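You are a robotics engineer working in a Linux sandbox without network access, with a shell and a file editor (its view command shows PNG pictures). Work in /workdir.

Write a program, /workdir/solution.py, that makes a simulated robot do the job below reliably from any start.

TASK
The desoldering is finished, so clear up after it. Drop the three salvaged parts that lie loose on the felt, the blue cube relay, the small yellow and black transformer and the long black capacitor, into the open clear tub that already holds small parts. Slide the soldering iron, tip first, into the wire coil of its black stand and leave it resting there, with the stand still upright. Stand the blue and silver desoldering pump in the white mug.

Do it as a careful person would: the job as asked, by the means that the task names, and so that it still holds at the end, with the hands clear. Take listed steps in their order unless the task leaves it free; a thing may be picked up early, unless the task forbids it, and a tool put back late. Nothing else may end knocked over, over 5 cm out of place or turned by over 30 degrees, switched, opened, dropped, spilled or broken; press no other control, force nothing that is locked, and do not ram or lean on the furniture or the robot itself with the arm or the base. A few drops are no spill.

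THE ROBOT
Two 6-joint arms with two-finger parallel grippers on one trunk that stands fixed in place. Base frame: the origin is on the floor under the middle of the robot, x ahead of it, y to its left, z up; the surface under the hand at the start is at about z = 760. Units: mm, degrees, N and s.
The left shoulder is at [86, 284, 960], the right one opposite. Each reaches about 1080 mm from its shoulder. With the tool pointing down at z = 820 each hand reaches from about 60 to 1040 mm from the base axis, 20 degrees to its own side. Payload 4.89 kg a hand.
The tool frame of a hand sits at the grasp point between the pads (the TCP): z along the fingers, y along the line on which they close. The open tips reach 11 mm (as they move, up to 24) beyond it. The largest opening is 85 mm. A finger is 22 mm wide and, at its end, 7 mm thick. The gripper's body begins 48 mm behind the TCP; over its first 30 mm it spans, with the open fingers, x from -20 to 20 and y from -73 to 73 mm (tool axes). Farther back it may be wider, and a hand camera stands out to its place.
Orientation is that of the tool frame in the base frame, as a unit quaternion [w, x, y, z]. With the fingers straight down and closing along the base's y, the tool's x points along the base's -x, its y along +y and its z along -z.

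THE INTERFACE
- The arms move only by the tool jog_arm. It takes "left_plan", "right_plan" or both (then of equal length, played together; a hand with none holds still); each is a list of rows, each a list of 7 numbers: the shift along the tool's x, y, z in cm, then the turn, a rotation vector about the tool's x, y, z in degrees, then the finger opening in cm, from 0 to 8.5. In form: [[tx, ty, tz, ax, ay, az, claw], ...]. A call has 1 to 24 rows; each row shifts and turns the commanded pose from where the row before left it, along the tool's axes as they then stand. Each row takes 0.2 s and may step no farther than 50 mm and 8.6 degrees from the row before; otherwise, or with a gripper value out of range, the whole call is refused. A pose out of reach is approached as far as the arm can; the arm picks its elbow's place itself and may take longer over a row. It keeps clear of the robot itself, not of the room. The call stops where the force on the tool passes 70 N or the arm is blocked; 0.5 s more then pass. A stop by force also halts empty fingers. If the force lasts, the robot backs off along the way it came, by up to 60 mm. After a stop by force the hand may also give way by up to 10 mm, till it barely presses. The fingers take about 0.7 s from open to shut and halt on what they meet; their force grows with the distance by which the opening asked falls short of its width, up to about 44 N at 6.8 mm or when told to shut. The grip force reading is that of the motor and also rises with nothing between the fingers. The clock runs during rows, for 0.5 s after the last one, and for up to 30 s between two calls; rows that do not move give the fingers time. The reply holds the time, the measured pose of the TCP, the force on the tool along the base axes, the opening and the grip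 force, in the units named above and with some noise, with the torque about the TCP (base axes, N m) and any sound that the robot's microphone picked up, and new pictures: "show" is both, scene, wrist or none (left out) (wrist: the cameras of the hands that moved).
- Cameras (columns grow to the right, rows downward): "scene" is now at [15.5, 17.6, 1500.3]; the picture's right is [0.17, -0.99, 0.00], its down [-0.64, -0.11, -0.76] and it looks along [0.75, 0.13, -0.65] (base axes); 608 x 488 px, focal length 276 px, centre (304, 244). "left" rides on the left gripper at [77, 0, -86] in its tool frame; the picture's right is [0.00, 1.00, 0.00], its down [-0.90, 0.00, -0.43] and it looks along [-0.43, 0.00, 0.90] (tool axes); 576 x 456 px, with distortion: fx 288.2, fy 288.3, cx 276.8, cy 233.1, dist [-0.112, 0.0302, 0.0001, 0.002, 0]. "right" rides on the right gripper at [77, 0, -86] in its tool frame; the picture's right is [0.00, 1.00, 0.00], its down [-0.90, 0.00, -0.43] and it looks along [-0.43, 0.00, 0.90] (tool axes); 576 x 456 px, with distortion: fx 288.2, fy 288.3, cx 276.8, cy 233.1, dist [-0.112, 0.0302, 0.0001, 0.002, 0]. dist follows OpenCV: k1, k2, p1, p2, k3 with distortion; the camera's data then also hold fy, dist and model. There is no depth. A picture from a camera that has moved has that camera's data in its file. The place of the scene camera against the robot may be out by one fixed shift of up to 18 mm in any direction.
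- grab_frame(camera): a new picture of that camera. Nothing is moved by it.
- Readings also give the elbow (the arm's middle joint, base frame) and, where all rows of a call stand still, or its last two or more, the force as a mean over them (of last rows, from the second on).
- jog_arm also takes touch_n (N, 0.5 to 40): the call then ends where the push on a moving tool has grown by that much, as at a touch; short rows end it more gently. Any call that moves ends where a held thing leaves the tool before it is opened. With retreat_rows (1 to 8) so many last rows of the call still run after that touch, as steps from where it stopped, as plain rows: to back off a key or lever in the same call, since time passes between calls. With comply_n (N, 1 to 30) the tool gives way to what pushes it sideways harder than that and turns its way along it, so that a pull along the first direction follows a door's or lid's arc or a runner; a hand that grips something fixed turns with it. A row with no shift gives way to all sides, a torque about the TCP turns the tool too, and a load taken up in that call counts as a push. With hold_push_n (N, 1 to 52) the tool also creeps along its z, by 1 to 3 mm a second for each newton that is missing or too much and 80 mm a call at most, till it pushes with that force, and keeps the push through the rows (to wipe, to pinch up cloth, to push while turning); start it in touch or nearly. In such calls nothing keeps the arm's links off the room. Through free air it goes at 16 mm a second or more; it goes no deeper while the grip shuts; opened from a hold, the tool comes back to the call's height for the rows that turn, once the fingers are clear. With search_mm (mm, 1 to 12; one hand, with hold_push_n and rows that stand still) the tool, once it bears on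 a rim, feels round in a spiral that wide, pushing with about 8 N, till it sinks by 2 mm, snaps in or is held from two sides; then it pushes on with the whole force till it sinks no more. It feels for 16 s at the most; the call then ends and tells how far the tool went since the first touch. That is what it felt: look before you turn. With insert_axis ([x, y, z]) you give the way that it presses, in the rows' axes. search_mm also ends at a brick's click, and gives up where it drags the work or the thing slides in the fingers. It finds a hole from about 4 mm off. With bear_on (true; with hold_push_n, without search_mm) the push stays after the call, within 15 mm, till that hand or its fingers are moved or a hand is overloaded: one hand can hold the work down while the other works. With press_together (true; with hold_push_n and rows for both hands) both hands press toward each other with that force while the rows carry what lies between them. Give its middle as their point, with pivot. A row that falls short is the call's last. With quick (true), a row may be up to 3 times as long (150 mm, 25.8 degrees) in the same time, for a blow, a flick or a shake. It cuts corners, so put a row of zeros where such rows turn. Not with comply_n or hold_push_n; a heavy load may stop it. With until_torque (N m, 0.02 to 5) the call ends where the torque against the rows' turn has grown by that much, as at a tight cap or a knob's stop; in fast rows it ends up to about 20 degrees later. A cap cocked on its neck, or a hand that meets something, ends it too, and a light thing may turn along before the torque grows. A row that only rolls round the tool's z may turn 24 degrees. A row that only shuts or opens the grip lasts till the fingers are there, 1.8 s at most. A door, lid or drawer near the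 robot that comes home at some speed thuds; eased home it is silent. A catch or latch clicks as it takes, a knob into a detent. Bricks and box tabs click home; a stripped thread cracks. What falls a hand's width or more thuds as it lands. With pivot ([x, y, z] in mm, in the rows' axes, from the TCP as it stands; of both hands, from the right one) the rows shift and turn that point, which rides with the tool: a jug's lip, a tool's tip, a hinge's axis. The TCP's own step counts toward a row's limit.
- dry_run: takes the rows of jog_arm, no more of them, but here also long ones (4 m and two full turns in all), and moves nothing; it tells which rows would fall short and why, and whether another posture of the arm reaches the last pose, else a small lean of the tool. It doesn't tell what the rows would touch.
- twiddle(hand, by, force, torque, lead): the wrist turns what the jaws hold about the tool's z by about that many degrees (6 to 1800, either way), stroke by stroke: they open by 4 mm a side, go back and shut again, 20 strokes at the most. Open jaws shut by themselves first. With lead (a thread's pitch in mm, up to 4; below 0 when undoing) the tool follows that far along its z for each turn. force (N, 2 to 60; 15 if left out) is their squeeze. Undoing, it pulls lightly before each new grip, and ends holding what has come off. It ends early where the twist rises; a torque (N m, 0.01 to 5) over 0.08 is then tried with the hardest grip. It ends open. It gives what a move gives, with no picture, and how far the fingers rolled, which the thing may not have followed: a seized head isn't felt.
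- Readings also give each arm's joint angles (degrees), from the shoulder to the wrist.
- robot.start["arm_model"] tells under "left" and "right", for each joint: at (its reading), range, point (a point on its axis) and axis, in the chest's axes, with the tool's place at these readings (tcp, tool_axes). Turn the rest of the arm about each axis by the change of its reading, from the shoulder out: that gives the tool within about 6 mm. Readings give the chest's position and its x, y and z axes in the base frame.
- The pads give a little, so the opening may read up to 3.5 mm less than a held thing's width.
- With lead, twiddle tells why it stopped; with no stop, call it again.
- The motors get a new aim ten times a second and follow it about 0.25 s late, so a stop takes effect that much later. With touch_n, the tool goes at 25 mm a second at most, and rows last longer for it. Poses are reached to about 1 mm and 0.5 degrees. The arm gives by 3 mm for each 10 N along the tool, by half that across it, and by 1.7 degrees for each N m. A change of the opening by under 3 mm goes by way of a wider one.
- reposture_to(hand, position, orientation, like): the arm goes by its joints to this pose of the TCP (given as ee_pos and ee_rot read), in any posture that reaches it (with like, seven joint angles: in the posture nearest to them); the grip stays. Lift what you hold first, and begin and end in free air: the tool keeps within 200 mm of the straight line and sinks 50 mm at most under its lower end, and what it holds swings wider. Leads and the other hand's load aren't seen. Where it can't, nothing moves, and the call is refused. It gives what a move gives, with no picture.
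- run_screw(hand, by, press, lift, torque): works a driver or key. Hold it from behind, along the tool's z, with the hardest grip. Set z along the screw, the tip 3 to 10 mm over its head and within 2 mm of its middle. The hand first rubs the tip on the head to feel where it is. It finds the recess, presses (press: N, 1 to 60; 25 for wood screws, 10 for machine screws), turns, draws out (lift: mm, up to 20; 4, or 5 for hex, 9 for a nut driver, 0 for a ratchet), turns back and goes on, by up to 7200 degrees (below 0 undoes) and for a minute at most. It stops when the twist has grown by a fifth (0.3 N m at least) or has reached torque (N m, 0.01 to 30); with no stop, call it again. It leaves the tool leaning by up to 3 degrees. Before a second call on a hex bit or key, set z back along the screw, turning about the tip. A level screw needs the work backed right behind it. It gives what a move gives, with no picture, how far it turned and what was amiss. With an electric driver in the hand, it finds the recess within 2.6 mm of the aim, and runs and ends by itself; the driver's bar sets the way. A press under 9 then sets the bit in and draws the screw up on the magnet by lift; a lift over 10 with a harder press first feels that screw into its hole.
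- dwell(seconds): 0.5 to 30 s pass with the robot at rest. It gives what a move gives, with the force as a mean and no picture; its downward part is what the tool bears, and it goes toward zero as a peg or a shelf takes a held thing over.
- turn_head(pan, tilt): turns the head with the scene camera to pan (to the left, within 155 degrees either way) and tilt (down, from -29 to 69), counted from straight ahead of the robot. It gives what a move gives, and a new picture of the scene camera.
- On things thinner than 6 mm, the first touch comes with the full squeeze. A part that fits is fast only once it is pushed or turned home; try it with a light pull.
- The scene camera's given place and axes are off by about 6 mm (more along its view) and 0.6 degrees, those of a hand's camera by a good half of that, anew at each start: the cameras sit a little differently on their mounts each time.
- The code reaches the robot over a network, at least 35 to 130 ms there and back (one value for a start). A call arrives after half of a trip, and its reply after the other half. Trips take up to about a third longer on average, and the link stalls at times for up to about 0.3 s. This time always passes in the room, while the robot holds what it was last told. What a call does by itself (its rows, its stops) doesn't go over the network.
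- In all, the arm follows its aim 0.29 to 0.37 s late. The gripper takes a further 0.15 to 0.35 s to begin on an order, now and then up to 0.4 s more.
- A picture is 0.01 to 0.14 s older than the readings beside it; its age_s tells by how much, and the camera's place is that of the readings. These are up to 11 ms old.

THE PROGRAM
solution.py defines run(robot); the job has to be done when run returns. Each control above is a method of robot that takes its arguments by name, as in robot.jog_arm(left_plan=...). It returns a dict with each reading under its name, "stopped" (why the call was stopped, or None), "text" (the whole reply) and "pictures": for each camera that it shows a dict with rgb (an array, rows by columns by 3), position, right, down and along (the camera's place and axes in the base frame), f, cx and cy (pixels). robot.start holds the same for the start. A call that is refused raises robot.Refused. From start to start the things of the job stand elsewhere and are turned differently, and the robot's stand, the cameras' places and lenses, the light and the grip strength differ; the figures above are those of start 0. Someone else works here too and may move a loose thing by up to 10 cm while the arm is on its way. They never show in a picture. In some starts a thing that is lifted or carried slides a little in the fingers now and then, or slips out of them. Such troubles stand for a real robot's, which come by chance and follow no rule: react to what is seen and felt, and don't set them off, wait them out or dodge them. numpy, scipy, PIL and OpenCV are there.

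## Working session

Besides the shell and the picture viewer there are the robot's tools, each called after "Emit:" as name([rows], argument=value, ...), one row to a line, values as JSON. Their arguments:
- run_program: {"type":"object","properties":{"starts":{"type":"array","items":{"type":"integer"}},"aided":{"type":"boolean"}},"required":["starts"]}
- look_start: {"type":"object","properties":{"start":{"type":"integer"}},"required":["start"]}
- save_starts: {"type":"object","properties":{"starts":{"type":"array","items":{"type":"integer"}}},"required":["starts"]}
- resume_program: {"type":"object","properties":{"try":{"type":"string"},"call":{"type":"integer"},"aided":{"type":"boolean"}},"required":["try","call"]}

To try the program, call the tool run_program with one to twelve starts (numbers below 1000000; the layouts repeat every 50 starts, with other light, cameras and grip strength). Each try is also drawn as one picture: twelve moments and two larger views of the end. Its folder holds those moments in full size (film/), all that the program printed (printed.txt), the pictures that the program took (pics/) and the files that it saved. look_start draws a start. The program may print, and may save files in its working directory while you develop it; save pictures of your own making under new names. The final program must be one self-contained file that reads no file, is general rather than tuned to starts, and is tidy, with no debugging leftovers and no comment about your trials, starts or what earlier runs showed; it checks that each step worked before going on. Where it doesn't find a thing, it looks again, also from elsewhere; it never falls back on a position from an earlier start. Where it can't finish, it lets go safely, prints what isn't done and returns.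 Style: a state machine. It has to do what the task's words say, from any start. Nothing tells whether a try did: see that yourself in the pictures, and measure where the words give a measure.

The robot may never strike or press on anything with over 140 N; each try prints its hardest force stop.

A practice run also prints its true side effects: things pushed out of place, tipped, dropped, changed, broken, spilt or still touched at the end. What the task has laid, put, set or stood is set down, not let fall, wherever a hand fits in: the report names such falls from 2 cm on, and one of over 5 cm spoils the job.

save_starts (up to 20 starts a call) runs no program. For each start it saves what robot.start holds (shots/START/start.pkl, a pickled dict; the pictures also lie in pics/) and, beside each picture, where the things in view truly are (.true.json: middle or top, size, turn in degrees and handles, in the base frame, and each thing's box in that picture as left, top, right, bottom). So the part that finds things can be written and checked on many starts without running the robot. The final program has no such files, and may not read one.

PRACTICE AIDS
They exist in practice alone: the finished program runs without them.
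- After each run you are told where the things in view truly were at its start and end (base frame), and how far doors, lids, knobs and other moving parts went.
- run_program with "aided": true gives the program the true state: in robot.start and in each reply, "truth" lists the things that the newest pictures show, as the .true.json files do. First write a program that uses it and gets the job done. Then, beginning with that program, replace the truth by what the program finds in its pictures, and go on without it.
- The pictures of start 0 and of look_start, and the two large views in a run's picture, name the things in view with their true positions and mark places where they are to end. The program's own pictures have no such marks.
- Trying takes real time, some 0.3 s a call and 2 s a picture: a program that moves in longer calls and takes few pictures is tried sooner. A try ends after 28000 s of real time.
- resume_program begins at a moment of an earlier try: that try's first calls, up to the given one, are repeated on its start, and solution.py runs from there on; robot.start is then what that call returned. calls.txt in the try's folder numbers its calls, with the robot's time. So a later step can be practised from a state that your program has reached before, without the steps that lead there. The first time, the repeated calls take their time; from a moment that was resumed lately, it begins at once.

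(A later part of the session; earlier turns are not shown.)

```bash
cd /workdir && cat src/d_things.py
```

```text
# ---------------------------------------------------------------- finding things

def climb(score, steps, rounds=5):
    """The offsets from zero that maximise a score, by ever finer trial steps along each axis."""
    x = np.zeros(len(steps))
    best = score(x)
    for fineness in 0.5 ** np.arange(rounds):
        for _ in range(10):
            start = x
            for move in np.diag(steps) * fineness:
                for trial in (x + move, x - move):
                    if (value := score(trial)) > best:
                        x, best = trial, value
                        break
            if x is start:
                break
            if (value := score(2 * x - start)) > best:
                x, best = 2 * x - start, value
    return x


def from_above(views, images, grid):
    """One map of the bench from these views' images, and where it is known."""
    total, weight = 0, 1e-9
    for view, image in zip(views, images):
        pixels = view.project(grid).astype(np.float32)
        sharpness = (300.0 / np.linalg.norm(grid - view.eye, axis=-1)) ** 2
        share = cv2.remap(view.seen, pixels, None, cv2.INTER_LINEAR) * sharpness
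        total = total + np.atleast_3d(cv2.remap(image, pixels, None, cv2.INTER_LINEAR)) * share[..., None]
        weight = weight + share
    return (total / weight[..., None]).astype(np.float32), weight > 0.01


def around(point, reach):
    return point[0] - reach, point[0] + reach, point[1] - reach, point[1] + reach


def rod(*profile):
    """Pieces of a round thing along x, from rows (from, to, radius there, radius here, colour)."""
    return [(np.vstack([ring(r0, a, 16), ring(r1, b, 16)])[:, [2, 0, 1]], colour) for a, b, r0, r1, colour in profile]


class Shape:
    """What is known of a thing's looks, and of the room it takes."""
    cord_ends = NOTHING

    def showing(self, views, T, count=3):
        """The views that show a thing at T best."""
        def worth(view):
            points = apply(T, self.corners)
            share = view.sample(view.seen, points[None]).mean()
            return share ** 3 / np.linalg.norm(points.mean(0) - view.eye) if share > self.enough else 0
        return sorted((v for v in views if worth(v)), key=worth, reverse=True)[:count]


class Solid(Shape):
    """A thing's shape as convex pieces of known colour, to be laid over the pictures."""
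    enough = 0.35

    def __init__(self, name, pieces, balls, rest, level, anchor, symmetry=360, plan=None, least=0.3, ground='felt'):
        self.name, self.pieces, self.least, self.ground = name, pieces, least, ground
        self.balls = self.footing = np.array(balls, float)
        self.rest, self.level, self.anchor, self.symmetry = rest, level, anchor, symmetry
        self.solids = [points for points, _ in pieces]
        self.corners = np.vstack(self.solids)
        self.middle = (self.corners.min(0) + self.corners.max(0)) / 2
        self.length = np.ptp(self.corners, axis=0).max()
        self.probes = self.footprint(pieces[:plan])

    def footprint(self, pieces):
        """For each colour, points that have it when the thing lies on the felt and is seen from above."""
        labels = np.zeros((600, 600), np.uint8)
        names = [self.ground] + sorted({colour for _, colour in pieces})
        for points, colour in pieces:
            cv2.fillConvexPoly(labels, cv2.convexHull((points[:, :2] + 300).round().astype(np.int32)),
                               names.index(colour))
        away = ndimage.distance_transform_edt(labels == 0)
        areas = [(away > 5) & (away < 9)] + [labels == k for k in range(1, len(names))]
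        spots = [np.argwhere(area)[:, ::-1] - 300.0 for area in areas]
        spots[0] = spots[0][np.argsort(np.arctan2(*spots[0].T))]
        return {name: s[np.linspace(0, len(s) - 1, 48).astype(int)] for name, s in zip(names, spots)}

    def loneliness(self, sectors):
        """How free the thing lies, from the felt's share around it; small things must lie free all round."""
        return sectors.mean(-1) * (0.25 + 0.75 * sectors.min(-1) if self.length < 50 else 1)

    def candidates(self, views, area):
        """The likeliest poses on the felt inside an area (x0, x1, y0, y1), best first."""
        step, names = 2.0, list(self.probes)
        pad = self.length + 12
        grid = floor_grid(area[0] - pad, area[1] + pad, area[2] - pad, area[3] + pad, TABLE + self.level, step)
        maps, known = from_above(views, [np.dstack([v.colours[n] for n in names]) for v in views], grid)
        maps[~known] = 0.45
        colour, point = self.anchor
        stride, edge = (1 if self.length < 50 else 2), int(pad / step)
        seeds = np.zeros(known.shape, bool)
        seeds[edge:-edge:stride, edge:-edge:stride] = True
        seeds = np.argwhere(seeds & known & (maps[..., names.index(colour)] > 0.3))
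        found = []
        for yaw in np.arange(0, self.symmetry, min(15.0, 900 / self.length)):
            spin, score = turn(z=yaw)[:2, :2], 1.0
            for k, name in enumerate(names):
                offsets = np.round((self.probes[name] - point) @ spin.T / step).astype(int)
                grades = maps[seeds[:, :1] + offsets[:, 0], seeds[:, 1:] + offsets[:, 1], k]
                score = score * (0.05 + (grades.mean(1) if k else self.loneliness(grades.reshape(-1, 16, 3).mean(2))))
            found += [(score[i], yaw, *grid[tuple(seeds[i])][:2]) for i in np.argsort(-score)[:150]]
        chosen = []
        for score, yaw, x, y in sorted(found, reverse=True):
            T = shift(x, y, TABLE + self.rest) @ turn(z=yaw) @ shift(-point[0], -point[1])
            if len(chosen) == 4 or score < 0.4 * max(found)[0]:
                break
            if all(self.apart(T, other) for other in chosen):
                chosen.append(T)
        return chosen

    def apart(self, A, B):
        distance = np.linalg.norm(apply(A, self.middle) - apply(B, self.middle))
        return distance > max(20, self.length / 3) or (self.symmetry == 360 and gap(A, B)[1] > 45)

    def overlay(self, view, T):
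        """A function that paints the pieces at a pose near T, and the colour grades under that canvas."""
        pixels = view.project(apply(T, self.corners))
        size = np.array(view.seen.shape[::-1])
        low = np.clip(pixels.min(0) - 30, 0, size - 2).astype(int)
        high = np.clip(pixels.max(0) + 30, low + 2, size).astype(int)
        zoom = int(np.clip(np.sqrt(150000 / np.prod(high - low)), 1, 4))

        def cut(image):
            return cv2.resize(image[low[1]:high[1], low[0]:high[0]], None, fx=zoom, fy=zoom)

        names = sorted({colour for _, colour in self.pieces})
        splits = np.cumsum([len(p) for p in self.solids])[:-1]
        centres = np.array([p.mean(0) for p in self.solids])
        seen = cut(view.seen)

        def paint(T):
            canvas = np.zeros(seen.shape, np.uint8)
            corners = ((view.project(apply(T, self.corners)) - low + 0.5) * zoom - 0.5) * 16
            corners = np.split(corners.round().astype(np.int32), splits)
            for k in np.argsort(-np.linalg.norm(apply(T, centres) - view.eye, axis=1)):
                cv2.fillConvexPoly(canvas, cv2.convexHull(corners[k]), 1 + names.index(self.pieces[k][1]), shift=4)
            return canvas

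        return paint, seen, [cut(view.colours[n]) for n in [self.ground] + names], zoom

    def fit(self, views, T, place=None, steps=None, stiffness=0.0):
        """The pose near T that covers the thing best; `place` turns offsets into poses."""
        if place is None:
            def place(x):
                return shift(x[0], x[1]) @ T @ shift(*self.middle) @ turn(z=x[2]) @ shift(*-self.middle)
            steps = (2, 2, 300 / self.length)
        layers = []
        for view in views:
            paint, seen, grades, zoom = self.overlay(view, T)
            layers.append((paint, [(2 * grade - 1) * seen / zoom ** 2 for grade in grades[1:]]))

        def score(x):
            total, U = -np.sum(stiffness * x * x), place(x)
            for paint, gains in layers:
                canvas = paint(U)
                for k, gain in enumerate(gains):
                    mask = cv2.compare(canvas, k + 1, cv2.CMP_EQ)
                    total += cv2.mean(gain, mask)[0] * cv2.countNonZero(mask)
            return total

        return place(climb(score, steps))

    def quality(self, views, T, alone=True):
        """From 0 to 1: how well the worst of the colours agrees, and whether felt lies around."""
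        hits, areas, around = 0, 0, []
        for view in views:
            paint, seen, grades, zoom = self.overlay(view, T)
            canvas = paint(T)
            masks = [canvas == k for k in range(1, len(grades))]
            hits = hits + np.array([(grade * seen)[mask].sum() for grade, mask in zip(grades[1:], masks)]) / zoom ** 2
            areas = areas + np.array([seen[mask].sum() for mask in masks]) / zoom ** 2
            away = cv2.distanceTransform((canvas == 0).astype(np.uint8), cv2.DIST_L2, 3) / zoom
            halo = (away > 2) & (away < 6)
            if halo.any():
                spots = np.argwhere(halo)
                sector = (np.arctan2(*(spots - spots.mean(0)).T) * 8 / np.pi % 16).astype(int) % 16
                felt, known = (np.bincount(sector, w[halo], 16) for w in (grades[0] * seen, seen))
                around.append(self.loneliness((felt + 1) / (known + 1)))
        return float(np.min(hits / (areas + 5)) * (np.mean(around or 0) if alone else 1))

    def find(self, views, area, allowed=lambda T: True):
        """The best (quality, pose) in the area."""
        results = [(0.0, None)]
        for T in filter(allowed, self.candidates(views, area)):
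            best = self.showing(views, T)
            if best:
                T = self.fit(best, T)
                results.append((self.quality(best, T), T))
        return max(results, key=lambda r: r[0])

    def track(self, views, T):
        """The best (quality, pose) close to T."""
        views = self.showing(views, T)
        if not views:
            return 0.0, None
        T = self.fit(views, T)
        return self.quality(views, T, alone=self.length > 50), T


class Tool(Solid):
    """A long round thing, which is also to be found while it is off the felt."""

    def __init__(self, name, profile, balls, rest, level, anchor):
        super().__init__(name, rod(*profile), balls, rest, level, anchor)
        self.outline = np.array([(s, np.interp(s, (a, b), (r0, r1))) for a, b, r0, r1, _ in profile
                                 for s in np.arange(a + 1, b - 1, 2.5) if r0 > 3]).T
        self.bands = np.array([(a[1], a[3], b[2]) for a, b in zip(profile, profile[1:]) if a[4] != b[4]])

    def fit_free(self, views, T):
        """The pose near T whose colours agree best, shifted and turned in any way."""
        def place(x):
            return T @ shift(*self.middle) @ shift(*x[:3]) @ turn(0, *x[3:]) @ shift(*-self.middle)
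        return self.fit(views, T, place, (2, 1, 1, 1.5, 1), stiffness=1.0)

    def sharpness(self, view, poses, reach):
        """For each pose, how much the picture changes within `reach` of the outline and the colour bands."""
        shade = np.log(cv2.GaussianBlur(view.rgb.astype(np.float32), (0, 0), 0.7) + 20)
        origin, axis = poses[:, None, :3, 3], poses[:, None, :3, 0]
        side = unit(np.cross(axis, origin - view.eye))
        facing = np.cross(axis, side)

        def change(*rows):
            points = [origin + s[:, None] * axis + (r * np.sin(a))[:, None] * side + (r * np.cos(a))[:, None] * facing
                      for s, r, a in rows]
            step = np.linalg.norm(view.sample(shade, points[0]) - view.sample(shade, points[1]), axis=-1)
            return np.tanh(2 * step) * view.sample(view.seen, points[0])

        s, r = self.outline
        edges = [change((s, r - reach, a), (s, r + reach, a)) for a in (np.pi / 2, -np.pi / 2)]
        s, before, after = np.repeat(self.bands, 9, axis=0).T
        a = np.tile(np.linspace(-0.9, 0.9, 9), len(self.bands))
        return np.sqrt(edges[0] * edges[1]).sum(1) + change((s - 2, before, a), (s + 2, after, a)).sum(1)

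    def in_fingers(self, views, tool, hold, offsets):
        """The hold that agrees best with the edges. Between flat pads the thing can only slide and swivel."""
        pads = shift(z=15)
        swivel = np.degrees(np.arctan2(-hold[2, 0], hold[0, 0]))
        hold = shift(hold[0, 3], 0, hold[2, 3]) @ turn(y=swivel) @ turn(x=0 if hold[1, 1] > 0 else 180)
        x = np.zeros(4)
        for ys, counts, fineness in ((offsets, (6, 6, 14), 1.0), ([0], (3, 3, 3), 0.3)):
            xs, zs, angles = (np.arange(-n, n + 1) * step * fineness for n, step in zip(counts, (2, 2, 1.2)))
            trials = x + box(xs, ys, zs, angles)
            holds = np.tile(pads, (len(trials), 1, 1))
            holds[:, :3, :3] = Rotation.from_rotvec(trials[:, 3:] * (0, 1, 0), degrees=True).as_matrix()
            holds[:, :3, 3] += trials[:, :3]
            holds = holds @ inverse(pads) @ hold
            score = sum(self.sharpness(view, tool @ holds, 0.6 + 0.7 * fineness) for view in views)
            best = np.argmax(score - 0.7 * np.linalg.norm(trials[:, [0, 2, 3]], axis=1))
            x = trials[best]
        return holds[best]


class Vessel(Shape):
    """An open round vessel, known by its light rim and by the colour inside it."""
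    enough = 0.55

    def __init__(self, name, radius, height, lip, inside, least, balls):
        self.name, self.radius, self.height = name, radius, height
        self.lip, self.inside, self.least = lip, inside, least
        self.balls, self.middle = np.array(balls, float), np.array([0, 0, height / 2])
        self.corners, self.footing = ring(radius, height), np.array([[0, 0, 0, radius - 2]])
        self.solids = [np.vstack([ring(radius + lip), ring(radius + lip, height)])]

    def find(self, views, area, allowed=lambda T: True):
        """The best (quality, pose) in the area."""
        step = 1.0 if area[1] - area[0] < 300 else 2.0
        edge = int(self.radius / step) + 8
        pad = edge * step
        grid = floor_grid(area[0] - pad, area[1] + pad, area[2] - pad, area[3] + pad, TABLE + self.height, step)
        angles = np.linspace(0, 2 * np.pi, 48, endpoint=False)
        total, count = 0, 0
        for view in views:
            pixels = view.project(grid).astype(np.float32)
            light, seen, inside = (cv2.remap(image, pixels, None, cv2.INTER_LINEAR)
                                   for image in (view.light, view.seen, view.colours[self.inside]))
            for angle in angles:
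                def at(image, radius):
                    r, c = (edge + int(round(radius * f(angle) / step)) for f in (np.cos, np.sin))
                    return image[r:len(image) - 2 * edge + r, c:image.shape[1] - 2 * edge + c]
                sides = np.maximum(at(light, self.radius - self.lip) + 0.05 * (self.inside == 'felt'),
                                   at(light, self.radius + self.lip) + 0.1) - 0.1
                visible = at(seen, self.radius + self.lip) * at(seen, self.radius - self.lip)
                ridge = ramp(at(light, self.radius) - sides, 0.05, 0.4)
                total = total + visible * ridge * (0.3 + 0.7 * at(inside, self.radius - self.lip - 2))
                count = count + visible
        score = cv2.GaussianBlur(total / (count + 12), (0, 0), 0.7)
        r, c = np.unravel_index(np.argmax(score), score.shape)
        T = shift(*grid[r + edge, c + edge, :2], TABLE)
        return (float(score[r, c]), T) if allowed(T) and self.showing(views, T) else (0.0, None)

    def track(self, views, T):
        """The best (quality, pose) close to T."""
        return self.find(views, around(T[:3, 3], 12))


def wall(radii, heights, size, count):
    """Balls that stand for the wall of a round vessel."""
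    return np.vstack([np.column_stack([ring(r, z, count), np.full(count, size)]) for r, z in zip(radii, heights)])


RELAY = Solid('relay', [(box((-7.8, 7.8), (-7.6, 7.6), (0, 15)), 'blue')], [(0, 0, 7, 10)],
              rest=0, level=11, anchor=('blue', (0, 0)), symmetry=90, least=0.38, ground='dull')
TRANSFORMER = Solid('transformer', [(box((-8, 8), (-3.5, 3.5), (1, 14)), 'amber'),
                                    (box((-6, 6), (3.5, 6.5), (3, 12)), 'yellow'),
                                    (box((-6, 6), (-6.5, -3.5), (3, 12)), 'yellow')], [(0, 0, 7, 10)],
                    rest=0, level=10, anchor=('amber', (0, 0)), symmetry=180)
CAPACITOR = Solid('capacitor', rod((-16.5, 16.5, 6.3, 6.3, 'ink')), beads((-11, 0, 0), (11, 0, 0), 7, 3),
                  rest=6.3, level=7, anchor=('ink', (0, 0)), symmetry=180, least=0.52)
IRON = Tool('iron', [(0, 12, 0.7, 2, 'grey'), (12, 59, 3.8, 3.7, 'grey'), (59, 68, 7, 7, 'grey'),
                     (68, 86, 9, 10, 'black'), (86, 90, 11.3, 11.3, 'white'), (90, 104, 11, 9.2, 'black'),
                     (104, 142.5, 9.2, 9.5, 'black'), (142.5, 185, 9.6, 9.6, 'white'),
                     (185, 206.5, 9.6, 7.7, 'white'), (206.5, 244, 6.3, 4, 'black')],
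            np.vstack([beads((4, 0, 0), (56, 0, 0), 5, 6), beads((72, 0, 0), (236, 0, 0), 11, 12)]),
            rest=11.3, level=13, anchor=('white', (172, 0)))
IRON.cord_ends = np.array([[284.0, 0, 0, 3]])
PUMP = Tool('pump', [(0, 10, 1.7, 2.7, 'grey'), (10, 87, 9.8, 10, 'grey'), (87, 132, 10.5, 10.5, 'blue'),
                     (132, 156, 10.5, 10.5, 'any'), (156, 207, 10.5, 10.5, 'blue')],
            np.vstack([[(4, 0, 0, 4)], beads((20, 0, 0), (198, 0, 0), 11, 14)]),
            rest=10.5, level=12, anchor=('blue', (118, 0)))
# The coil's frame in the stand's: the origin in the mouth, x out of it along the coil.
COIL = shift(-12.5, 54.4, 107.5) @ turn(z=90) @ turn(y=-52)
STAND = Solid('stand', [(box((0, 67.5), (-39, 39), (0, 14)), 'coal'),
                        (np.vstack([box((-67.5, 4), (-39, 39), [0]), box([2], (-38.3, 38.3), [35]),
                                    box([-66.5], (-38.3, 38.3), [18])]), 'coal')]
              + [(apply(COIL, p), colour) for p, colour in rod((-16, 0, 15.5, 17.5, 'black'))],
              [(x, y, 8, 26) for x in (-46, 0, 46) for y in (-18, 18)]
              + list(moved(COIL, beads((-75, 0, 0), (-8, 0, 0), np.linspace(10, 19, 5), 5))),
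              rest=0, level=18, anchor=('coal', (0, 0)), plan=2, least=0.45)
TUB = Vessel('tub', 50.3, 56, 4.0, 'felt', 0.12,
             np.vstack([wall((50, 48, 46), (52, 36, 20), 4, 36), [(0, 0, -26, 40)]]))
MUG = Vessel('mug', 37.0, 95, 4.5, 'grey', 0.2,
             np.vstack([wall((36,) * 4, (90, 68, 46, 24), 6, 20), wall((62, 62), (66, 40), 16, 16)]))
PARTS = (RELAY, TRANSFORMER, CAPACITOR)
BENCH = (380, 1020, -480, 520)
```

```bash
cd /workdir && cat src/e_robot.py src/f_bench.py
```

```text
# ---------------------------------------------------------------- moving and looking

PARK = {hand: shift(380, 400 * SIDE[hand], HIGH) @ downward(180) for hand in HANDS}
TRUNK = np.vstack([beads((0, 0, 1300), (0, 0, 1560), 130, 4)]
                  + [beads((30, y, 700), (30, y, 1180), 165, 7) for y in (-70, 70)])
SWING = np.array([1, 1, 1, 2, 2, 3])  # Degrees of each joint that move the hand about equally far.


class Body:
    """The robot, with moves that are checked against the room."""
    MARGIN = 12.0
    ALOFT = 135.0  # Above all loose things, wherever they may have been put.

    def __init__(self, robot):
        self.robot, self.state = robot, robot.start
        self.arms = {hand: Arm(hand) for hand in HANDS}
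        self.claw = {hand: 85.0 for hand in HANDS}
        self.load = {hand: NOTHING for hand in HANDS}
        self.cord_ends = {hand: NOTHING for hand in HANDS}
        self.reserved = {hand: [] for hand in HANDS}
        self.mounts = {hand: inverse(self.tool(hand)) @ given_place(robot.start['pictures'][hand]) for hand in HANDS}
        self.came = {hand: [] for hand in HANDS}
        self.room = Room()

    def tool(self, hand):
        w, x, y, z = self.state[hand + '_ee_rot']
        return pose(self.state[hand + '_ee_pos'], Rotation.from_quat([x, y, z, w]).as_matrix())

    def joints(self, hand):
        return np.delete(np.array(self.state[hand + '_joint angles'], float), 2)

    def width(self, hand):
        return self.state[hand + '_width']

    def view(self, hand, picture):
        return View(picture, hand, self.tool(hand), self.width(hand), self.mounts[hand])

    def look(self, hand):
        return self.view(hand, self.robot.grab_frame(camera=hand)['pictures'][hand])

    def balls(self, hand, q, extra):
        """The balls of the links and those given in the tool frame, for rows of joint angles."""
        T, links = self.arms[hand].forward(q)
        centres = extra[:, :3] @ T[:, :3, :3].transpose(0, 2, 1) + T[:, None, :3, 3]
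        return links, np.dstack([centres, np.broadcast_to(extra[:, 3], centres.shape[:2])])

    def taken_by(self, hand, parked):
        """Balls, with room to spare, for an arm where it is or parks, and where it is about to go."""
        arm = self.arms[hand]
        q = np.array([arm.joints(PARK[hand]) if parked else self.joints(hand), *map(arm.joints, self.reserved[hand])])
        opening = max(self.width(hand), 45.0)
        links, front = self.balls(hand, q, np.vstack([hand_balls(opening), finger_balls(opening)]))
        cords = [hanging(moved(T, self.cord_ends[hand])) for T in (self.tool(hand), *self.reserved[hand][:2])]
        return np.vstack([*links, *front, moved(self.tool(hand), self.load[hand]), *cords]) + (0, 0, 0, 18)

    def clearance(self, hand, q, opening=None, load=None, ignore=None, pads=True, parked=False):
        """For rows of joint angles, the free space around each ball of the arm, the hand and its load."""
        opening = self.width(hand) if opening is None else opening
        extra = [hand_balls(opening), self.load[hand] if load is None else load]
        links, front = self.balls(hand, q, np.vstack(extra + [finger_balls(opening)] * pads))
        rest = self.taken_by(OTHER[hand], parked)
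        space = [self.room.clearance(links, rest) - 8, links[:, 10:, 2] - links[:, 10:, 3] - TABLE - 30,
                 self.room.clearance(front, np.vstack([rest, TRUNK]), ignore), front[..., 2] - front[..., 3] - TABLE]
        camera = front[:, len(extra[0]) - 2:, None]
        space.append((np.linalg.norm(camera[..., :3] - links[:, None, 10:25, :3], axis=-1)
                      - camera[..., 3] - links[:, None, 10:25, 3]).min(-1))
        space += [links[:, -4:-3, 0] - 200, nearness(links[:, 20:], TRUNK)]
        return np.concatenate(space, 1)

    def judge(self, hand, poses, **how):
        """The clearance at each of these tool poses; far below zero where one is out of reach."""
        arm = self.arms[hand]
        q = arm.joints(np.asarray(poses))
        result = np.full(len(q), -999.0)
        reached = np.flatnonzero(arm.slack(q) > 0)
        for some in np.array_split(reached, len(reached) // 200 + 1):
            if len(some):
                result[some] = self.clearance(hand, q[some], **how).min(1)
        return result

    def rank(self, hand, costs, poses, least, count=1, **how):
        """The best (cost, index) of these rows of tool poses; tight room, tight joints and a long way cost more."""
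        costs, poses, arm = np.asarray(costs, float), np.asarray(poses), self.arms[hand]
        q = arm.joints(poses)
        slack = arm.slack(q).min(1)
        way = np.abs((q[:, 0] - self.joints(hand)) / SWING).max(1)
        costs = costs + np.maximum(14 - slack, 0) + way / 10
        order, best = [k for k in np.argsort(costs) if slack[k] > 2], []
        for first in range(0, len(order), 60):
            some = order[first:first + 60]
            if len(best) == count and best[-1][0] <= costs[some[0]]:
                break
            room = self.judge(hand, poses[some].reshape(-1, 4, 4), **how).reshape(len(some), -1).min(1)
            extra = np.interp(room - least, (0, 6, 15), (170, 18, 0))
            best += [(costs[k] + e, k) for k, e, r in zip(some, extra, room) if r >= least]
            best = sorted(best)[:count]
        return best

    def route(self, hand, goal, start=None, detours=500, **how):
        """A way to a tool pose, as straight legs of joint angles, or None. It is narrow only where its ends are."""
        arm, here = self.arms[hand], self.tool(hand) if start is None else start
        ends = np.array([arm.joints(here), arm.joints(goal)])
        if np.isnan(ends).any():
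            return None
        first, last = self.clearance(hand, ends, **how) - 1.0
        balls = np.vstack([hand_balls(85), finger_balls(self.width(hand)), self.load[hand]])
        aloft = [max(TABLE + self.ALOFT - lowest(moved(T, balls)), 0) for T in (here, goal)]
        rises = box((0, 40, 100, 180), (0, 40, 100, 180))
        rises = rises[np.argsort(rises.sum(1), kind='stable')]
        vias = [[arm.joints(shift(z=h) @ T) for h, T in zip(rise, (here, goal)) if h]
                for rise in (*rises + aloft, *rises)] + [self.came[hand][:0:-1], self.came[hand][::-1]]
        random = np.random.default_rng(int(self.state['time_s']))
        for spread in np.linspace(8, 45, detours):
            middles = [ends[0] + t * (ends[1] - ends[0]) for t in ((0.5,), (0.2, 0.8))[random.integers(2)]]
            jump = random.normal(0, spread, 6) * (0.6, 0.6, 0.6, 1, 1, 0.5) - (0, spread / 2, 0, 0, 0, 0)
            vias.append([np.clip(m + jump, arm.LOW, arm.HIGH) for m in middles])
        for widening, via in itertools.product((1.5, 0.0), vias):
            stops = np.array([ends[0], *via, ends[1]])
            if np.isnan(stops).any():
                continue
            legs = [np.linspace(a, b, int(np.abs((b - a) / SWING).max()) + 2) for a, b in zip(stops, stops[1:])]
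            q = np.vstack(legs)
            gone = widening * np.arange(len(q))[:, None]
            needed = np.minimum(self.MARGIN, np.minimum(first + gone, last + gone[::-1]))
            if all((self.clearance(hand, q[::k], **how) >= needed[::k]).all() for k in (8, 1)):
                return legs
        return None

    def follow(self, hand, poses, step, **options):
        """Jog through these poses, `step` mm a row at most. Returns why it stopped, or None."""
        stops = [poses[0]]
        for T, following in zip(poses[1:], list(poses[2:]) + [None]):
            distance, angle = (np.inf, 0) if following is None else gap(stops[-1], following)
            if distance > step or angle > min(8.0, step / 4):
                stops += list(between(stops[-1], T, step * 1.001, 8.01)[1:])
        rows = []
        for A, B in zip(stops, stops[1:]):
            D = inverse(A) @ B
            spin = Rotation.from_matrix(D[:3, :3]).as_rotvec(degrees=True)
            rows.append([float(v) for v in (*D[:3, 3] / 10, *spin, self.claw[hand] / 10)])
        for some in np.array_split(np.arange(len(rows)), (len(rows) - 1) // 24 + 1):
            self.state = self.robot.jog_arm(**{hand + '_plan': [rows[k] for k in some]}, **options)
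            distance, angle = gap(self.tool(hand), stops[some[-1] + 1])
            if self.state['stopped'] or distance > 8 or angle > 3:
                return self.state['stopped'] or f'the {hand} hand fell short'
        return None

    def slide(self, hand, goal, step=15.0, **options):
        """Go straight to a pose. Returns why the move stopped, or None."""
        return self.follow(hand, [self.tool(hand), goal], step, **options)

    def settle(self, hand, goal, step=15.0):
        """Take out what is left between the tool and a pose close by."""
        distance, angle = gap(self.tool(hand), goal)
        if distance > 0.8 or angle > 0.4:
            self.slide(hand, goal, step)

    def travel(self, hand, goal, step=36.0):
        """Go to a pose by a free way, slowly where that is narrow, and by a new way if the arm falls short."""
        for _ in range(3):
            legs = self.route(hand, goal)
            if legs is None:
                raise Trouble(f'no free way for the {hand} hand')
            self.came[hand] = [q[0] for q in legs]
            for q in legs:
                narrow = self.clearance(hand, q).min() < 22
                stopped = self.follow(hand, self.arms[hand].forward(q)[0], min(step, 20.0) if narrow else step)
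                if stopped:
                    break
            if not stopped or self.state['stopped']:
                break
        if stopped:
            raise Trouble(stopped)

    def set_claw(self, hand, opening):
        self.claw[hand] = float(np.clip(opening, 0, 85))
        self.state = self.robot.jog_arm(**{hand + '_plan': [[0] * 6 + [self.claw[hand] / 10]] * 2})

    def park(self, hand):
        if gap(self.tool(hand), PARK[hand])[0] > 10:
            self.travel(hand, PARK[hand])

    def gaze(self, hand, point, sights, distance):
        """Aim a camera at a point, as near to one of these lines of sight as the room allows. False if it can't."""
        offset = np.array([20.0, 0.0, distance])
        eye = self.mounts[hand][:3, 3]
        if not len(self.load[hand]) and self.claw[hand] < 85 and self.judge(hand, [self.tool(hand)], opening=85.0) > 5:
            self.set_claw(hand, 85)
        turns = np.array([downward(*angles) for angles in itertools.product(
            range(0, 360, 30), range(-45, 46, 15), range(-45, 46, 15))])
        off = np.degrees(np.arccos(np.clip(turns[:, :3, :3] @ unit(offset - eye) @ unit(sights).T, -1, 1))).min(1)
        poses = np.array([shift(*point) @ R @ shift(*-offset) for R in turns[off < 40]])
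        ray = beads(eye, offset - 70 * unit(offset - eye), -15, 12)
        for _, k in self.rank(hand, off[off < 40], poses[:, None], 12, 4, load=np.vstack([self.load[hand], ray])):
            if self.route(hand, poses[k]):
                self.travel(hand, poses[k])
                return True
        return False

class Bench:
    """Where the things were last known to be, and the looking that finds them."""

    def __init__(self, body):
        self.body, self.places, self.sure = body, {}, set()
        self.views, self.recent, self.surveys = [], collections.deque(maxlen=8), 0

    def note(self, model, T):
        self.places[model] = T
        self.sure.add(model)
        self.body.room.put(model, T)

    def take(self, model):
        """The thing has left its place in a hand."""
        self.sure.discard(model)
        self.body.room.take(model)

    def look(self, hand):
        self.recent.append(self.body.look(hand))
        return self.recent[-1]

    def tour(self, views):
        """Pictures of the whole bench: first from above all that may stand there, then from close by."""
        body = self.body
        for hand in HANDS:
            body.park(hand)
            views.append(body.look(hand))
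        for hand, side in SIDE.items():
            for T in (shift(790, side * 190, HIGH) @ downward(side * -45, 18),
                      shift(480, side * 250, HIGH) @ downward(180, 8)):
                body.travel(hand, T)
                views.append(body.look(hand))
            body.park(hand)
        if body.room.field is None:
            body.room.carve(views)
        for hand, side in SIDE.items():
            for x, y, yaw, pitch in ((600, 60, -90, -10), (700, -20, 90, 15)):
                poses = [shift(x - back, side * (y - over), 960 + up) @ downward(side * yaw, pitch)
                         for up in (0, 40, 80, 150) for over in (0, 60, 120) for back in (0, 80)]
                for k in np.flatnonzero(body.judge(hand, poses) > 25)[:1]:
                    body.travel(hand, poses[k])
                    views.append(body.look(hand))
            body.park(hand)
        return views

    def survey(self, models):
        """Map the bench and find these things on it. The first survey also calibrates the cameras."""
        body, first = self.body, not self.views
        self.surveys += 1
        self.views = self.tour([body.look(hand) for hand in HANDS if first])
        if first:
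            body.mounts = calibrate(self.views, body.mounts)
        body.room.carve(self.views)
        for model in models:
            self.search(model, self.views, BENCH)

    def vacant(self, model, T):
        """Whether a part or a vessel at T would be neither in a vessel nor a piece of a larger thing."""
        point = apply(T, model.middle)[:2]
        if model in PARTS or model in (TUB, MUG):
            others = (TUB, MUG, STAND, IRON, PUMP) if model in PARTS else (TUB, MUG)
            for other in self.sure.intersection(others) - {model}:
                balls = moved(self.places[other], other.footing)
                if (np.linalg.norm(balls[:, :2] - point, axis=1) < balls[:, 3] + getattr(model, 'radius', 3)).any():
                    return False
        return True

    def search(self, model, views, area, strictness=1.0):
        """Find a thing in an area (x0, x1, y0, y1). Returns whether the views show it there."""
        quality, T = model.find(views, area, lambda T: self.vacant(model, T))
        self.sure.discard(model)
        if quality >= strictness * model.least:
            self.note(model, T)
        return model in self.sure

    def update(self, model, views):
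        """Take a thing's place from new views, which may show it moved. Returns whether they show it."""
        quality, T = model.track(views, self.places[model])
        if quality >= 1.5 * model.least:
            self.note(model, T)
            return True
        return self.search(model, views, around(apply(self.places[model], model.middle), 130))

    def review(self, views):
        """Follow the things that stand on the bench, where these views clearly show one of them shifted."""
        for model in self.sure & {TUB, MUG, STAND}:
            place = self.places[model]
            if views and model.track(views, place)[0] < 1.5 * model.least:
                quality, T = model.find(views, around(place[:3, 3], 120), lambda T: self.vacant(model, T))
                if quality >= 1.5 * model.least and gap(T, place)[0] > 12 and gap(T, place)[1] < 60:
                    self.note(model, T)

    def glances(self, model, hands):
        """Ever more views of a thing's last place, from above and from the sides."""
        body, views = self.body, []
        point = np.r_[apply(self.places[model], model.middle)[:2], TABLE + 30]
        for hand in hands:
            if not len(body.load[OTHER[hand]]):
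                body.park(OTHER[hand])
            for sight in (-UP, heading(50) - 1.5 * UP, heading(-50) - 1.5 * UP):
                if body.gaze(hand, point, [sight], 240):
                    views.append(self.look(hand))
                    yield views

    def locate(self, model, hands):
        """Make sure of a thing: about its last place, then with free hands all over the bench."""
        if model not in self.sure and model in self.places:
            area = around(apply(self.places[model], model.middle), 200)
            any(self.search(model, views, area) for views in self.glances(model, hands))
        if model not in self.sure and self.surveys < 4 and not any(len(load) for load in self.body.load.values()):
            self.survey([model])
        if model not in self.sure:
            raise Trouble(f'the {model.name} was not found')

    def clutter(self, grips, width, opening):
        """For each grip, the share of the felt under the fingers that something else covers."""
        z = finger_reach(opening)
        ys = np.linspace(width / 2 + 5, opening / 2 + 9, 6)
        spots = np.array([apply(G, box(np.linspace(-13, 13, 7), np.r_[ys, -ys], [z])) for G in grips])
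        spots[..., 2] = TABLE + 3
        covered, known = 0, 1e-9
        for view in (*self.views, *self.recent):
            weight = view.sample(view.seen, spots) * (200 / np.linalg.norm(view.eye - spots[0, 0])) ** 4
            covered, known = covered + weight * view.sample(view.colours['any'], spots), known + weight
        return ramp(covered / known, 0.3, 0.7).mean(1)
```

```bash
cd /workdir && cat src/g_chores.py src/h_job.py
```

```text
# ---------------------------------------------------------------- the chores

def pinch(point, R, width, opening):
    """The tool pose, turned like R, that closes on a point with the fingertips just off the felt."""
    tips = TABLE + 2.0 + 11.0 * abs(R[2, 0]) + (opening / 2 + 6.0) * abs(R[2, 1])
    return shift(*point) @ R @ shift(z=(point[2] - tips) / -R[2, 2] - finger_reach(width))


class Chore:
    """One thing and its target."""
    sidesteps = [(0, 0, 0)]

    def eased(self, tool, place):
        """The tool's pose in which the thing is let go, once it bears in a target at `place`."""
        return tool

    def passage(self, seat, way_out, place):
        """The tool's poses before, at and after the seat."""
        eased = self.eased(seat, place)
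        return [shift(*self.stops[0] * way_out) @ seat, seat, eased, self.retreat(eased, way_out)]

    def over_target(self, places):
        """Whether the thing was last known to be at or over its target."""
        offset = apply(places[self.thing], self.thing.middle) - places[self.target][:3, 3]
        return np.hypot(*offset[:2]) < self.spread


class PartChore(Chore):
    """A loose part goes into the tub."""
    target, spread, lift, loosen, step_over = TUB, 50.0, 60.0, 8.0, 3.0
    stops, slack, beyond = (70.0,), 25.0, 0.0

    def __init__(self, thing, width, turns, rolls):
        self.thing, self.text, self.turns, self.rolls = thing, f'the {thing.name} into the tub', turns, rolls
        self.width, self.narrowest, self.opening = width, width - 6, width + 16
        self.leans = [((abs(pitch) + abs(roll)) / 3, downward(yaw, pitch, roll))
                      for yaw, pitch, roll in box(range(0, 360, 20), range(-36, 37, 12), (0, -12, 12, -24, 24))]

    def grips(self, T):
        """Pairs (cost, tool pose) for taking the thing where it lies."""
        point = apply(T, self.thing.middle)
        return [(max(pitch / 3, -pitch / 1.5) + abs(skew) + 1.5 * abs(roll),
                 pinch(point, downward(yaw_of(T) + yaw + skew, pitch, roll), self.width, self.opening))
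                for yaw, skew, pitch, roll in box(self.turns, range(-30, 31, 10), range(-24, 49, 8), self.rolls)]

    def seats(self, place, hold):
        """Triples (cost, tool pose at the end, way out) for bringing the thing to a target at `place`."""
        back = shift(*-apply(hold, self.thing.middle))
        return [(cost + (height - 27) * 1.2,
                 shift(*place[:3, 3] + height * UP + (62 - height) * R[:3, 2] * (1, 1, 0)) @ R @ back,
                 unit(UP - R[:3, 2])) for cost, R in self.leans for height in (27, 36, 46)]

    def retreat(self, seat, way_out):
        return shift(*self.stops[0] * way_out) @ seat


class RodChore(Chore):
    """A long tool is taken from above, with the fingers slanted towards its front end."""
    opening, spread, lift, loosen, step_over = 36.0, 160.0, 110.0, 20.0, 5.0

    def grips(self, T):
        grips = []
        for cost, station, most in self.stations:
            point = apply(T, (station, 0, 0))
            grips += [(cost + (most - slant) / 3, pinch(point, downward(yaw_of(T) + 180, slant), self.width, 0))
                      for slant in range(most, -16, -12)]
            grips += [(cost + 14 + (most - slant) / 3, pinch(point, downward(yaw_of(T), -slant), self.width, 0))
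                      for slant in (24, 12, 0, -12)]
        return grips

    def retreat(self, seat, way_out):
        return seat @ shift(z=-60)


class IronChore(RodChore):
    """The iron is slid into the coil until its grip bears on the collar."""
    thing, target, text = IRON, STAND, 'the soldering iron into its stand'
    width, narrowest, stations = 18.5, 14.0, ((0, 132, 42), (3, 120, 42), (3, 145, 42))
    DEPTH, SAG = 68.0, 8.0
    stops, slack, beyond = (DEPTH + 24, 24.0), 5.0, 7.0
    sidesteps = [(0, 0, 0), *ring(2.5, count=6)]

    def seats(self, place, hold):
        coil = place @ COIL
        return [(abs(roll) / 6, coil @ shift(-self.DEPTH) @ turn(x=roll) @ inverse(hold), coil[:3, 0])
                for roll in range(-90, 91, 10)]

    def rests(self, place):
        """Poses in which the thing may rest in a target at `place`."""
        return [place @ COIL @ shift(z=-2) @ turn(y=sag) @ shift(-self.DEPTH) for sag in (self.SAG / 2, self.SAG)]

    def eased(self, tool, place):
        """The iron has play in the coil; falling through it would tip the light stand over."""
        edge = place @ COIL @ shift(z=-10)
        return edge @ shift(1, 0, -2) @ turn(y=self.SAG) @ inverse(edge) @ tool


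class PumpChore(RodChore):
    """The pump is stood on its nozzle, close to leaning on the mug's rim."""
    thing, target, text = PUMP, MUG, 'the desoldering pump into the mug'
    width, narrowest, stations = 21.0, 6.0, ((0, 176, 54), (16, 121, 24))
    FLOOR, LEAN = 8.0, 12.0
    stops, slack, beyond = (112.0,), 12.0, 7.0

    def seats(self, place, hold):
        return [(abs(roll) / 6, place @ shift(z=self.FLOOR) @ turn(z=yaw) @ turn(y=self.LEAN - 90) @ turn(x=roll)
                 @ inverse(hold), UP) for yaw in range(0, 360, 15) for roll in (0, -40, 40)]

    def rests(self, place):
        """Poses in which the thing may rest in a target at `place`."""
        return [place @ turn(z=yaw) @ shift(24 - 87 * np.tan(np.radians(lean)), 0, self.FLOOR) @ turn(y=lean - 90)
                for lean in (12, 19, 26, 32) for yaw in range(0, 360, 12)]

# ---------------------------------------------------------------- the state machine

class Job:
    """Each state is a method that does one step, checks it and returns the next state.

    begin -> choose -> overlook -> approach -> grasp -> carry -> align -> lower -> release -> verify
    -> choose ... -> inspect -> finish. A step that fails leads to recover, and on to relocate or set_down.
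    """
    HOVER, TRIES = 85.0, 7
    TIGHTEST = -5.0  # The room's model has more than this to spare; it is used up only as a last resort.

    def __init__(self, robot):
        self.robot, self.body = robot, Body(robot)
        self.bench = Bench(self.body)
        self.chores = [PartChore(RELAY, 16.0, (0, 90, 180, 270), (0, -8, 8, -16, 16)),
                       PartChore(TRANSFORMER, 15.0, (0, 90, 180, 270), (0, -8, 8)),
                       PartChore(CAPACITOR, 12.5, (0, 180), (0, -8, 8)), IronChore(), PumpChore()]
        self.done, self.setbacks, self.inspected = set(), {chore: 0 for chore in self.chores}, False
        self.chore, self.hand, self.watchers, self.failed_grips = self.chores[0], 'left', [], []
        self.grip = self.hold = self.seat = self.way_out = None

    def run(self):
        state = self.begin
        while state:
            try:
                state = state()
            except (Trouble, self.robot.Refused) as trouble:
                print(f'{state.__name__}: {trouble}')
                state = None if state == self.finish else self.recover

    # -- planning

    def best_seat(self, hand, hold):
        """The best (cost, tool pose, way out) at the target for a thing held like this, or None."""
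        chore, place = self.chore, self.bench.places[self.chore.target]
        seats = chore.seats(place, hold)
        poses = [chore.passage(T, out, place) for _, T, out in seats]
        for cost, k in self.body.rank(hand, [seat[0] for seat in seats], poses, self.TIGHTEST, opening=chore.width + chore.loosen,
                                      load=NOTHING, ignore=chore.thing, parked=True):
            return cost, *seats[k][1:]
        return None

    def best_grip(self):
        """The best (hand, tool pose) for taking the thing, with its target in mind."""
        chore = self.chore
        place = self.bench.places[chore.thing]
        costs, grips = zip(*chore.grips(place))
        costs = costs + 80 * self.bench.clutter(grips, chore.width, chore.opening)
        for failed in self.failed_grips:
            costs += [15 * (sum(gap(G, failed)) < 20) for G in grips]
        poses = [[G @ shift(z=-self.HOVER), G, shift(z=chore.lift) @ G] for G in grips]
        options = []
        for hand in HANDS:
            across = max(-SIDE[hand] * place[1, 3] - 150, 0) / 20
            for cost, k in self.body.rank(hand, costs + across, poses, self.TIGHTEST, 20 if isinstance(chore, RodChore) else 1,
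                                          opening=chore.opening, pads=False, ignore=chore.thing, parked=True):
                seat = self.best_seat(hand, inverse(grips[k]) @ place)
                if seat:
                    options.append((cost + seat[0], hand, k, shift(*chore.stops[0] * seat[2]) @ seat[1]))
        options.sort(key=lambda option: option[0])
        for detours, (_, hand, k, goal) in itertools.product((0, 300), options):
            if self.body.route(hand, goal, poses[k][2], detours, opening=chore.opening, ignore=chore.thing, parked=True,
                               load=moved(inverse(grips[k]) @ place, chore.thing.balls)):
                return hand, grips[k]
        raise Trouble(f'no room to take the {chore.thing.name}')

    # -- what is in the hand

    def holding(self):
        return self.hold is not None and self.body.width(self.hand) > self.chore.narrowest

    def check_hold(self):
        if not self.holding():
            raise Trouble(f'the {self.chore.thing.name} is not in the hand')

    def set_hold(self, hold):
        self.hold = hold
        for carried, balls in ((self.body.load, self.chore.thing.balls), (self.body.cord_ends, self.chore.thing.cord_ends)):
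            carried[self.hand] = NOTHING if hold is None else moved(hold, balls)

    def measure_hold(self, views):
        """Take from the pictures how a long tool lies in the fingers now; a thin grip is off its axis."""
        chore = self.chore
        views = [view.without(self.bench.places[chore.target], chore.target.solids) for view in views]
        off = (chore.width - self.body.width(self.hand)) / 2
        self.set_hold(chore.thing.in_fingers(views, self.body.tool(self.hand), self.hold, (-off, off) if off > 2 else [0]))

    def let_go(self):
        """Open the fingers just clear of the thing, and remember where it left them."""
        body, hand = self.body, self.hand
        if self.hold is not None:
            self.bench.places[self.chore.thing] = body.tool(hand) @ self.hold
        self.set_hold(None)
        body.set_claw(hand, max(body.width(hand), self.chore.width) + self.chore.loosen)

    def lay_down(self):
        """Lower the thing until it bears on something, and leave it there."""
        body, hand = self.body, self.hand
        height = lowest(moved(body.tool(hand), body.load[hand])) - TABLE
        body.slide(hand, shift(z=-height - 4) @ body.tool(hand), 4, touch_n=3)
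        self.let_go()
        body.slide(hand, body.tool(hand) @ shift(z=-60))

    def feel_in(self, sidestep):
        """Move gently to the seat, this far beside the line. Returns whether the thing got there."""
        body, chore, hand = self.body, self.chore, self.hand
        across = unit(np.cross(self.way_out, (1, 0, 0)))
        seat = shift(*sidestep[0] * across + sidestep[1] * np.cross(across, self.way_out)) @ self.seat
        body.slide(hand, shift(*14 * self.way_out) @ seat, 5, touch_n=3)
        met = body.slide(hand, shift(*-chore.beyond * self.way_out) @ seat, 1.5, touch_n=2.2)
        self.check_hold()
        return dot(body.tool(hand)[:3, 3] - seat[:3, 3], self.way_out) < chore.slack and (met or not chore.beyond)

    # -- checks by eye

    def watch(self):
        """New views from the watching cameras, without the fingers that work."""
        body, hand = self.body, self.hand
        return [body.look(watcher).without(body.tool(hand), finger_solids(body.width(hand))) for watcher in self.watchers]

    def line_up(self, stop):
        """Look at the target and the thing, and correct until they are in line. False if that takes a new plan."""
        body, chore, hand = self.body, self.chore, self.hand
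        for _ in range(4):
            views = self.watch()
            self.check_hold()
            if isinstance(chore, RodChore):
                self.measure_hold(views)
            views = [view.without(body.tool(hand) @ self.hold, chore.thing.solids) for view in views]
            in_view = chore.target.showing(views, self.bench.places[chore.target])
            if in_view and not self.bench.update(chore.target, views):
                return False
            _, self.seat, self.way_out = min(chore.seats(self.bench.places[chore.target], self.hold),
                                             key=lambda seat: sum(gap(seat[1], self.seat)))
            goal = shift(*stop * self.way_out) @ self.seat
            distance, angle = gap(body.tool(hand), goal)
            if distance > 25 or angle > 15:
                return False
            body.settle(hand, goal)
            if distance < 5 and angle < 3 or chore.target is TUB:
                return True
        return False

    def resting(self, views):
        """Whether the views show the target upright, and the thing in it or else gone from the felt."""
        chore, thing = self.chore, self.chore.thing
        if not self.bench.update(chore.target, views):
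            return False
        place = self.bench.places[chore.target]
        if chore.target is TUB:
            return not self.bench.search(thing, views, around(place[:3, 3], 200), strictness=1.5)
        expected = max(chore.rests(place), key=lambda T: thing.quality(views, T, alone=False))
        T = thing.fit_free(views, expected)
        if thing.quality(views, T, alone=False) < 0.45 or gap(T, expected)[0] > 25:
            return False
        self.bench.note(thing, T)
        return True

    def confirmed(self):
        """Whether the thing is seen to rest in its target, from one side or another."""
        return any(self.resting(views) for views in self.bench.glances(self.chore.target, [self.hand, OTHER[self.hand]]))

    # -- states

    def begin(self):
        for hand in HANDS:
            T = self.body.tool(hand)
            self.body.slide(hand, shift(z=max(HIGH - T[2, 3], 1)) @ T, 36)
        self.bench.survey((STAND, TUB, MUG, IRON, PUMP) + PARTS)
        return self.choose

    def choose(self):
        left = [c for c in self.chores if c not in self.done and self.setbacks[c] < self.TRIES]
        if not left:
            return self.finish if self.inspected else self.inspect
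        self.chore = left[0]
        return self.overlook if {self.chore.thing, self.chore.target} <= self.bench.sure else self.relocate

    def overlook(self):
        """Look down on the thing's place, to see that nothing has been put in the hand's way."""
        self.hand, _ = self.best_grip()
        self.bench.review(next(self.bench.glances(self.chore.thing, [self.hand]), []))
        return self.approach

    def approach(self):
        """Hover over the thing, and follow it until the view from there agrees with the plan."""
        body, chore = self.body, self.chore
        for looks in range(6):
            hand, self.grip = self.best_grip()
            hover = self.grip @ shift(z=-self.HOVER)
            distance, angle = gap(body.tool(hand), hover)
            if looks and hand == self.hand and distance < 25 and angle < 25:
                body.slide(hand, hover)
                return self.grasp
            self.hand = hand
            body.park(OTHER[hand])
            body.set_claw(hand, chore.opening)
            body.travel(hand, hover)
            views = [self.bench.look(hand)]
            self.bench.review(views)
            if not self.bench.update(chore.thing, views):
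                raise Trouble(f'the {chore.thing.name} is no longer there')
        raise Trouble(f'the {chore.thing.name} does not stay in one place')

    def grasp(self):
        """Close in by eye. What the fingertips meet in the last millimetres lies flat, and they close above it."""
        body, chore, hand = self.body, self.chore, self.hand
        place = self.bench.places[chore.thing]
        hold = inverse(self.grip) @ place
        for height, options in ((32, {}), (0, dict(step=5, touch_n=4))):
            goal = place @ inverse(hold) @ shift(z=-height)
            met = body.slide(hand, goal, **options)
            if met and gap(body.tool(hand), goal)[0] > 6:
                raise Trouble(f'the fingers met something on the way to the {chore.thing.name}')
            quality, seen = chore.thing.track([body.look(hand)], place)
            if quality >= chore.thing.least and gap(seen, place)[0] < 6:
                place = seen
            elif height:
                raise Trouble(f'the {chore.thing.name} has moved')
        body.settle(hand, shift(z=chore.step_over if met else 0) @ place @ inverse(hold))
        body.set_claw(hand, 0)
        if not chore.narrowest < body.width(hand) < chore.width + 8:
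            raise Trouble(f'the fingers did not close on the {chore.thing.name}')
        self.set_hold(inverse(body.tool(hand)) @ place)
        self.bench.take(chore.thing)
        if body.slide(hand, shift(z=chore.lift) @ body.tool(hand)):
            raise Trouble(f'the {chore.thing.name} did not come up')
        self.check_hold()
        return self.carry

    def carry(self):
        """Bring the thing before its target."""
        self.body.park(OTHER[self.hand])
        seat = self.best_seat(self.hand, self.hold)
        if not seat:
            raise Trouble(f'no room at the {self.chore.target.name}')
        _, self.seat, self.way_out = seat
        self.body.travel(self.hand, shift(*self.chore.stops[0] * self.way_out) @ self.seat, 24)
        self.check_hold()
        return self.align

    def align(self):
        """Have the free hand watch a long tool from the side, and line the thing up before its target."""
        body, chore, hand = self.body, self.chore, self.hand
        self.watchers = [hand]
        if isinstance(chore, RodChore):
            across = unit(np.cross(self.seat[:3, 2] if chore.target is MUG else self.way_out, UP))
            point = (body.tool(hand) @ self.hold)[:3, 3] - 20 * self.way_out
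            body.reserved[hand] = chore.passage(self.seat, self.way_out, self.bench.places[chore.target])
            sides, all_round = np.array([across, -across]) - 0.7 * UP, ring(1, -0.8, 12)
            if any(body.gaze(OTHER[hand], point, sights, distance)
                   for sights, distance in ((sides, 170), (sides, 240), (all_round, 300), (all_round, 390))):
                self.watchers.append(OTHER[hand])
            body.reserved[hand] = []
        if not self.line_up(chore.stops[0]):
            raise Trouble(f'the {chore.thing.name} is not in line with the {chore.target.name}')
        return self.lower

    def lower(self):
        """Go in, looking again on the way where the fit is close, and the last bit by feel."""
        body, chore, hand = self.body, self.chore, self.hand
        start = body.tool(hand)[:3, 3]
        in_line = all(not body.slide(hand, shift(*stop * self.way_out) @ self.seat, 5, touch_n=3) and self.line_up(stop)
                      for stop in chore.stops[1:])
        if in_line and any(self.feel_in(sidestep) for sidestep in chore.sidesteps):
            return self.release
        self.check_hold()
        T = body.tool(hand)
        body.slide(hand, shift(*dot(start - T[:3, 3], self.way_out) * self.way_out) @ T)
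        raise Trouble(f'the {chore.thing.name} did not come to bear in the {chore.target.name}')

    def release(self):
        body, chore, hand = self.body, self.chore, self.hand
        body.settle(hand, chore.eased(body.tool(hand), self.bench.places[chore.target]), 4)
        self.let_go()
        if isinstance(chore, RodChore):
            body.room.put(chore.thing, self.bench.places[chore.thing])
        if body.slide(hand, chore.retreat(body.tool(hand), self.way_out)):
            raise Trouble(f'the hand did not come clear of the {chore.thing.name}')
        return self.verify

    def verify(self):
        if not self.resting(self.watch()) and not self.confirmed():
            raise Trouble(f'the {self.chore.thing.name} is not seen in the {self.chore.target.name}')
        self.done.add(self.chore)
        return self.choose

    def recover(self):
        """Count the setback. Go on with what is in the hand, or free the hand and doubt the thing's place."""
        body, chore, hand = self.body, self.chore, self.hand
        self.setbacks[chore] += 1
        body.reserved[hand] = []
        self.failed_grips += [self.grip] if self.grip is not None else []
        if self.setbacks[chore] > self.TRIES + 2:
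            return self.finish
        if self.holding():
            self.bench.sure.discard(chore.target)
            afresh = self.setbacks[chore] % 4 == 0 or self.setbacks[chore] >= self.TRIES
            return self.set_down if afresh else self.relocate
        self.let_go()
        if body.judge(hand, [body.tool(hand)])[0] < 40:
            body.slide(hand, body.tool(hand) @ shift(z=-60))
        self.bench.sure.discard(chore.thing)
        return self.choose

    def relocate(self):
        """Look again for whichever of the thing and its target is in doubt."""
        chore, bench, hands = self.chore, self.bench, [self.hand, OTHER[self.hand]]
        bench.locate(chore.target, hands[::-1] if self.holding() else hands)
        if self.holding():
            return self.carry
        if chore.thing in bench.places and chore.over_target(bench.places) and self.confirmed():
            self.done.add(chore)
            return self.choose
        bench.locate(chore.thing, hands)
        return self.overlook

    def set_down(self):
        """Put the thing back where it was taken, or below the hand if there is no way there."""
        above = shift(z=50) @ self.bench.places[self.chore.thing] @ inverse(self.hold)
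        if self.body.route(self.hand, above):
            self.body.travel(self.hand, above, 24)
        self.lay_down()
        return self.choose

    def inspect(self):
        """A last look at the long tools, which later work may have disturbed."""
        self.inspected = True
        for self.chore in [c for c in self.chores if c in self.done and isinstance(c, RodChore)]:
            if not self.confirmed():
                self.done.remove(self.chore)
                self.bench.sure.discard(self.chore.thing)
        return self.choose

    def finish(self):
        for chore in self.chores:
            if chore not in self.done:
                print('Not done:', chore.text)
        if self.holding():
            self.lay_down()
        for hand in HANDS:
            self.body.park(hand)
        return None


def run(robot):
    Job(robot).run()
```

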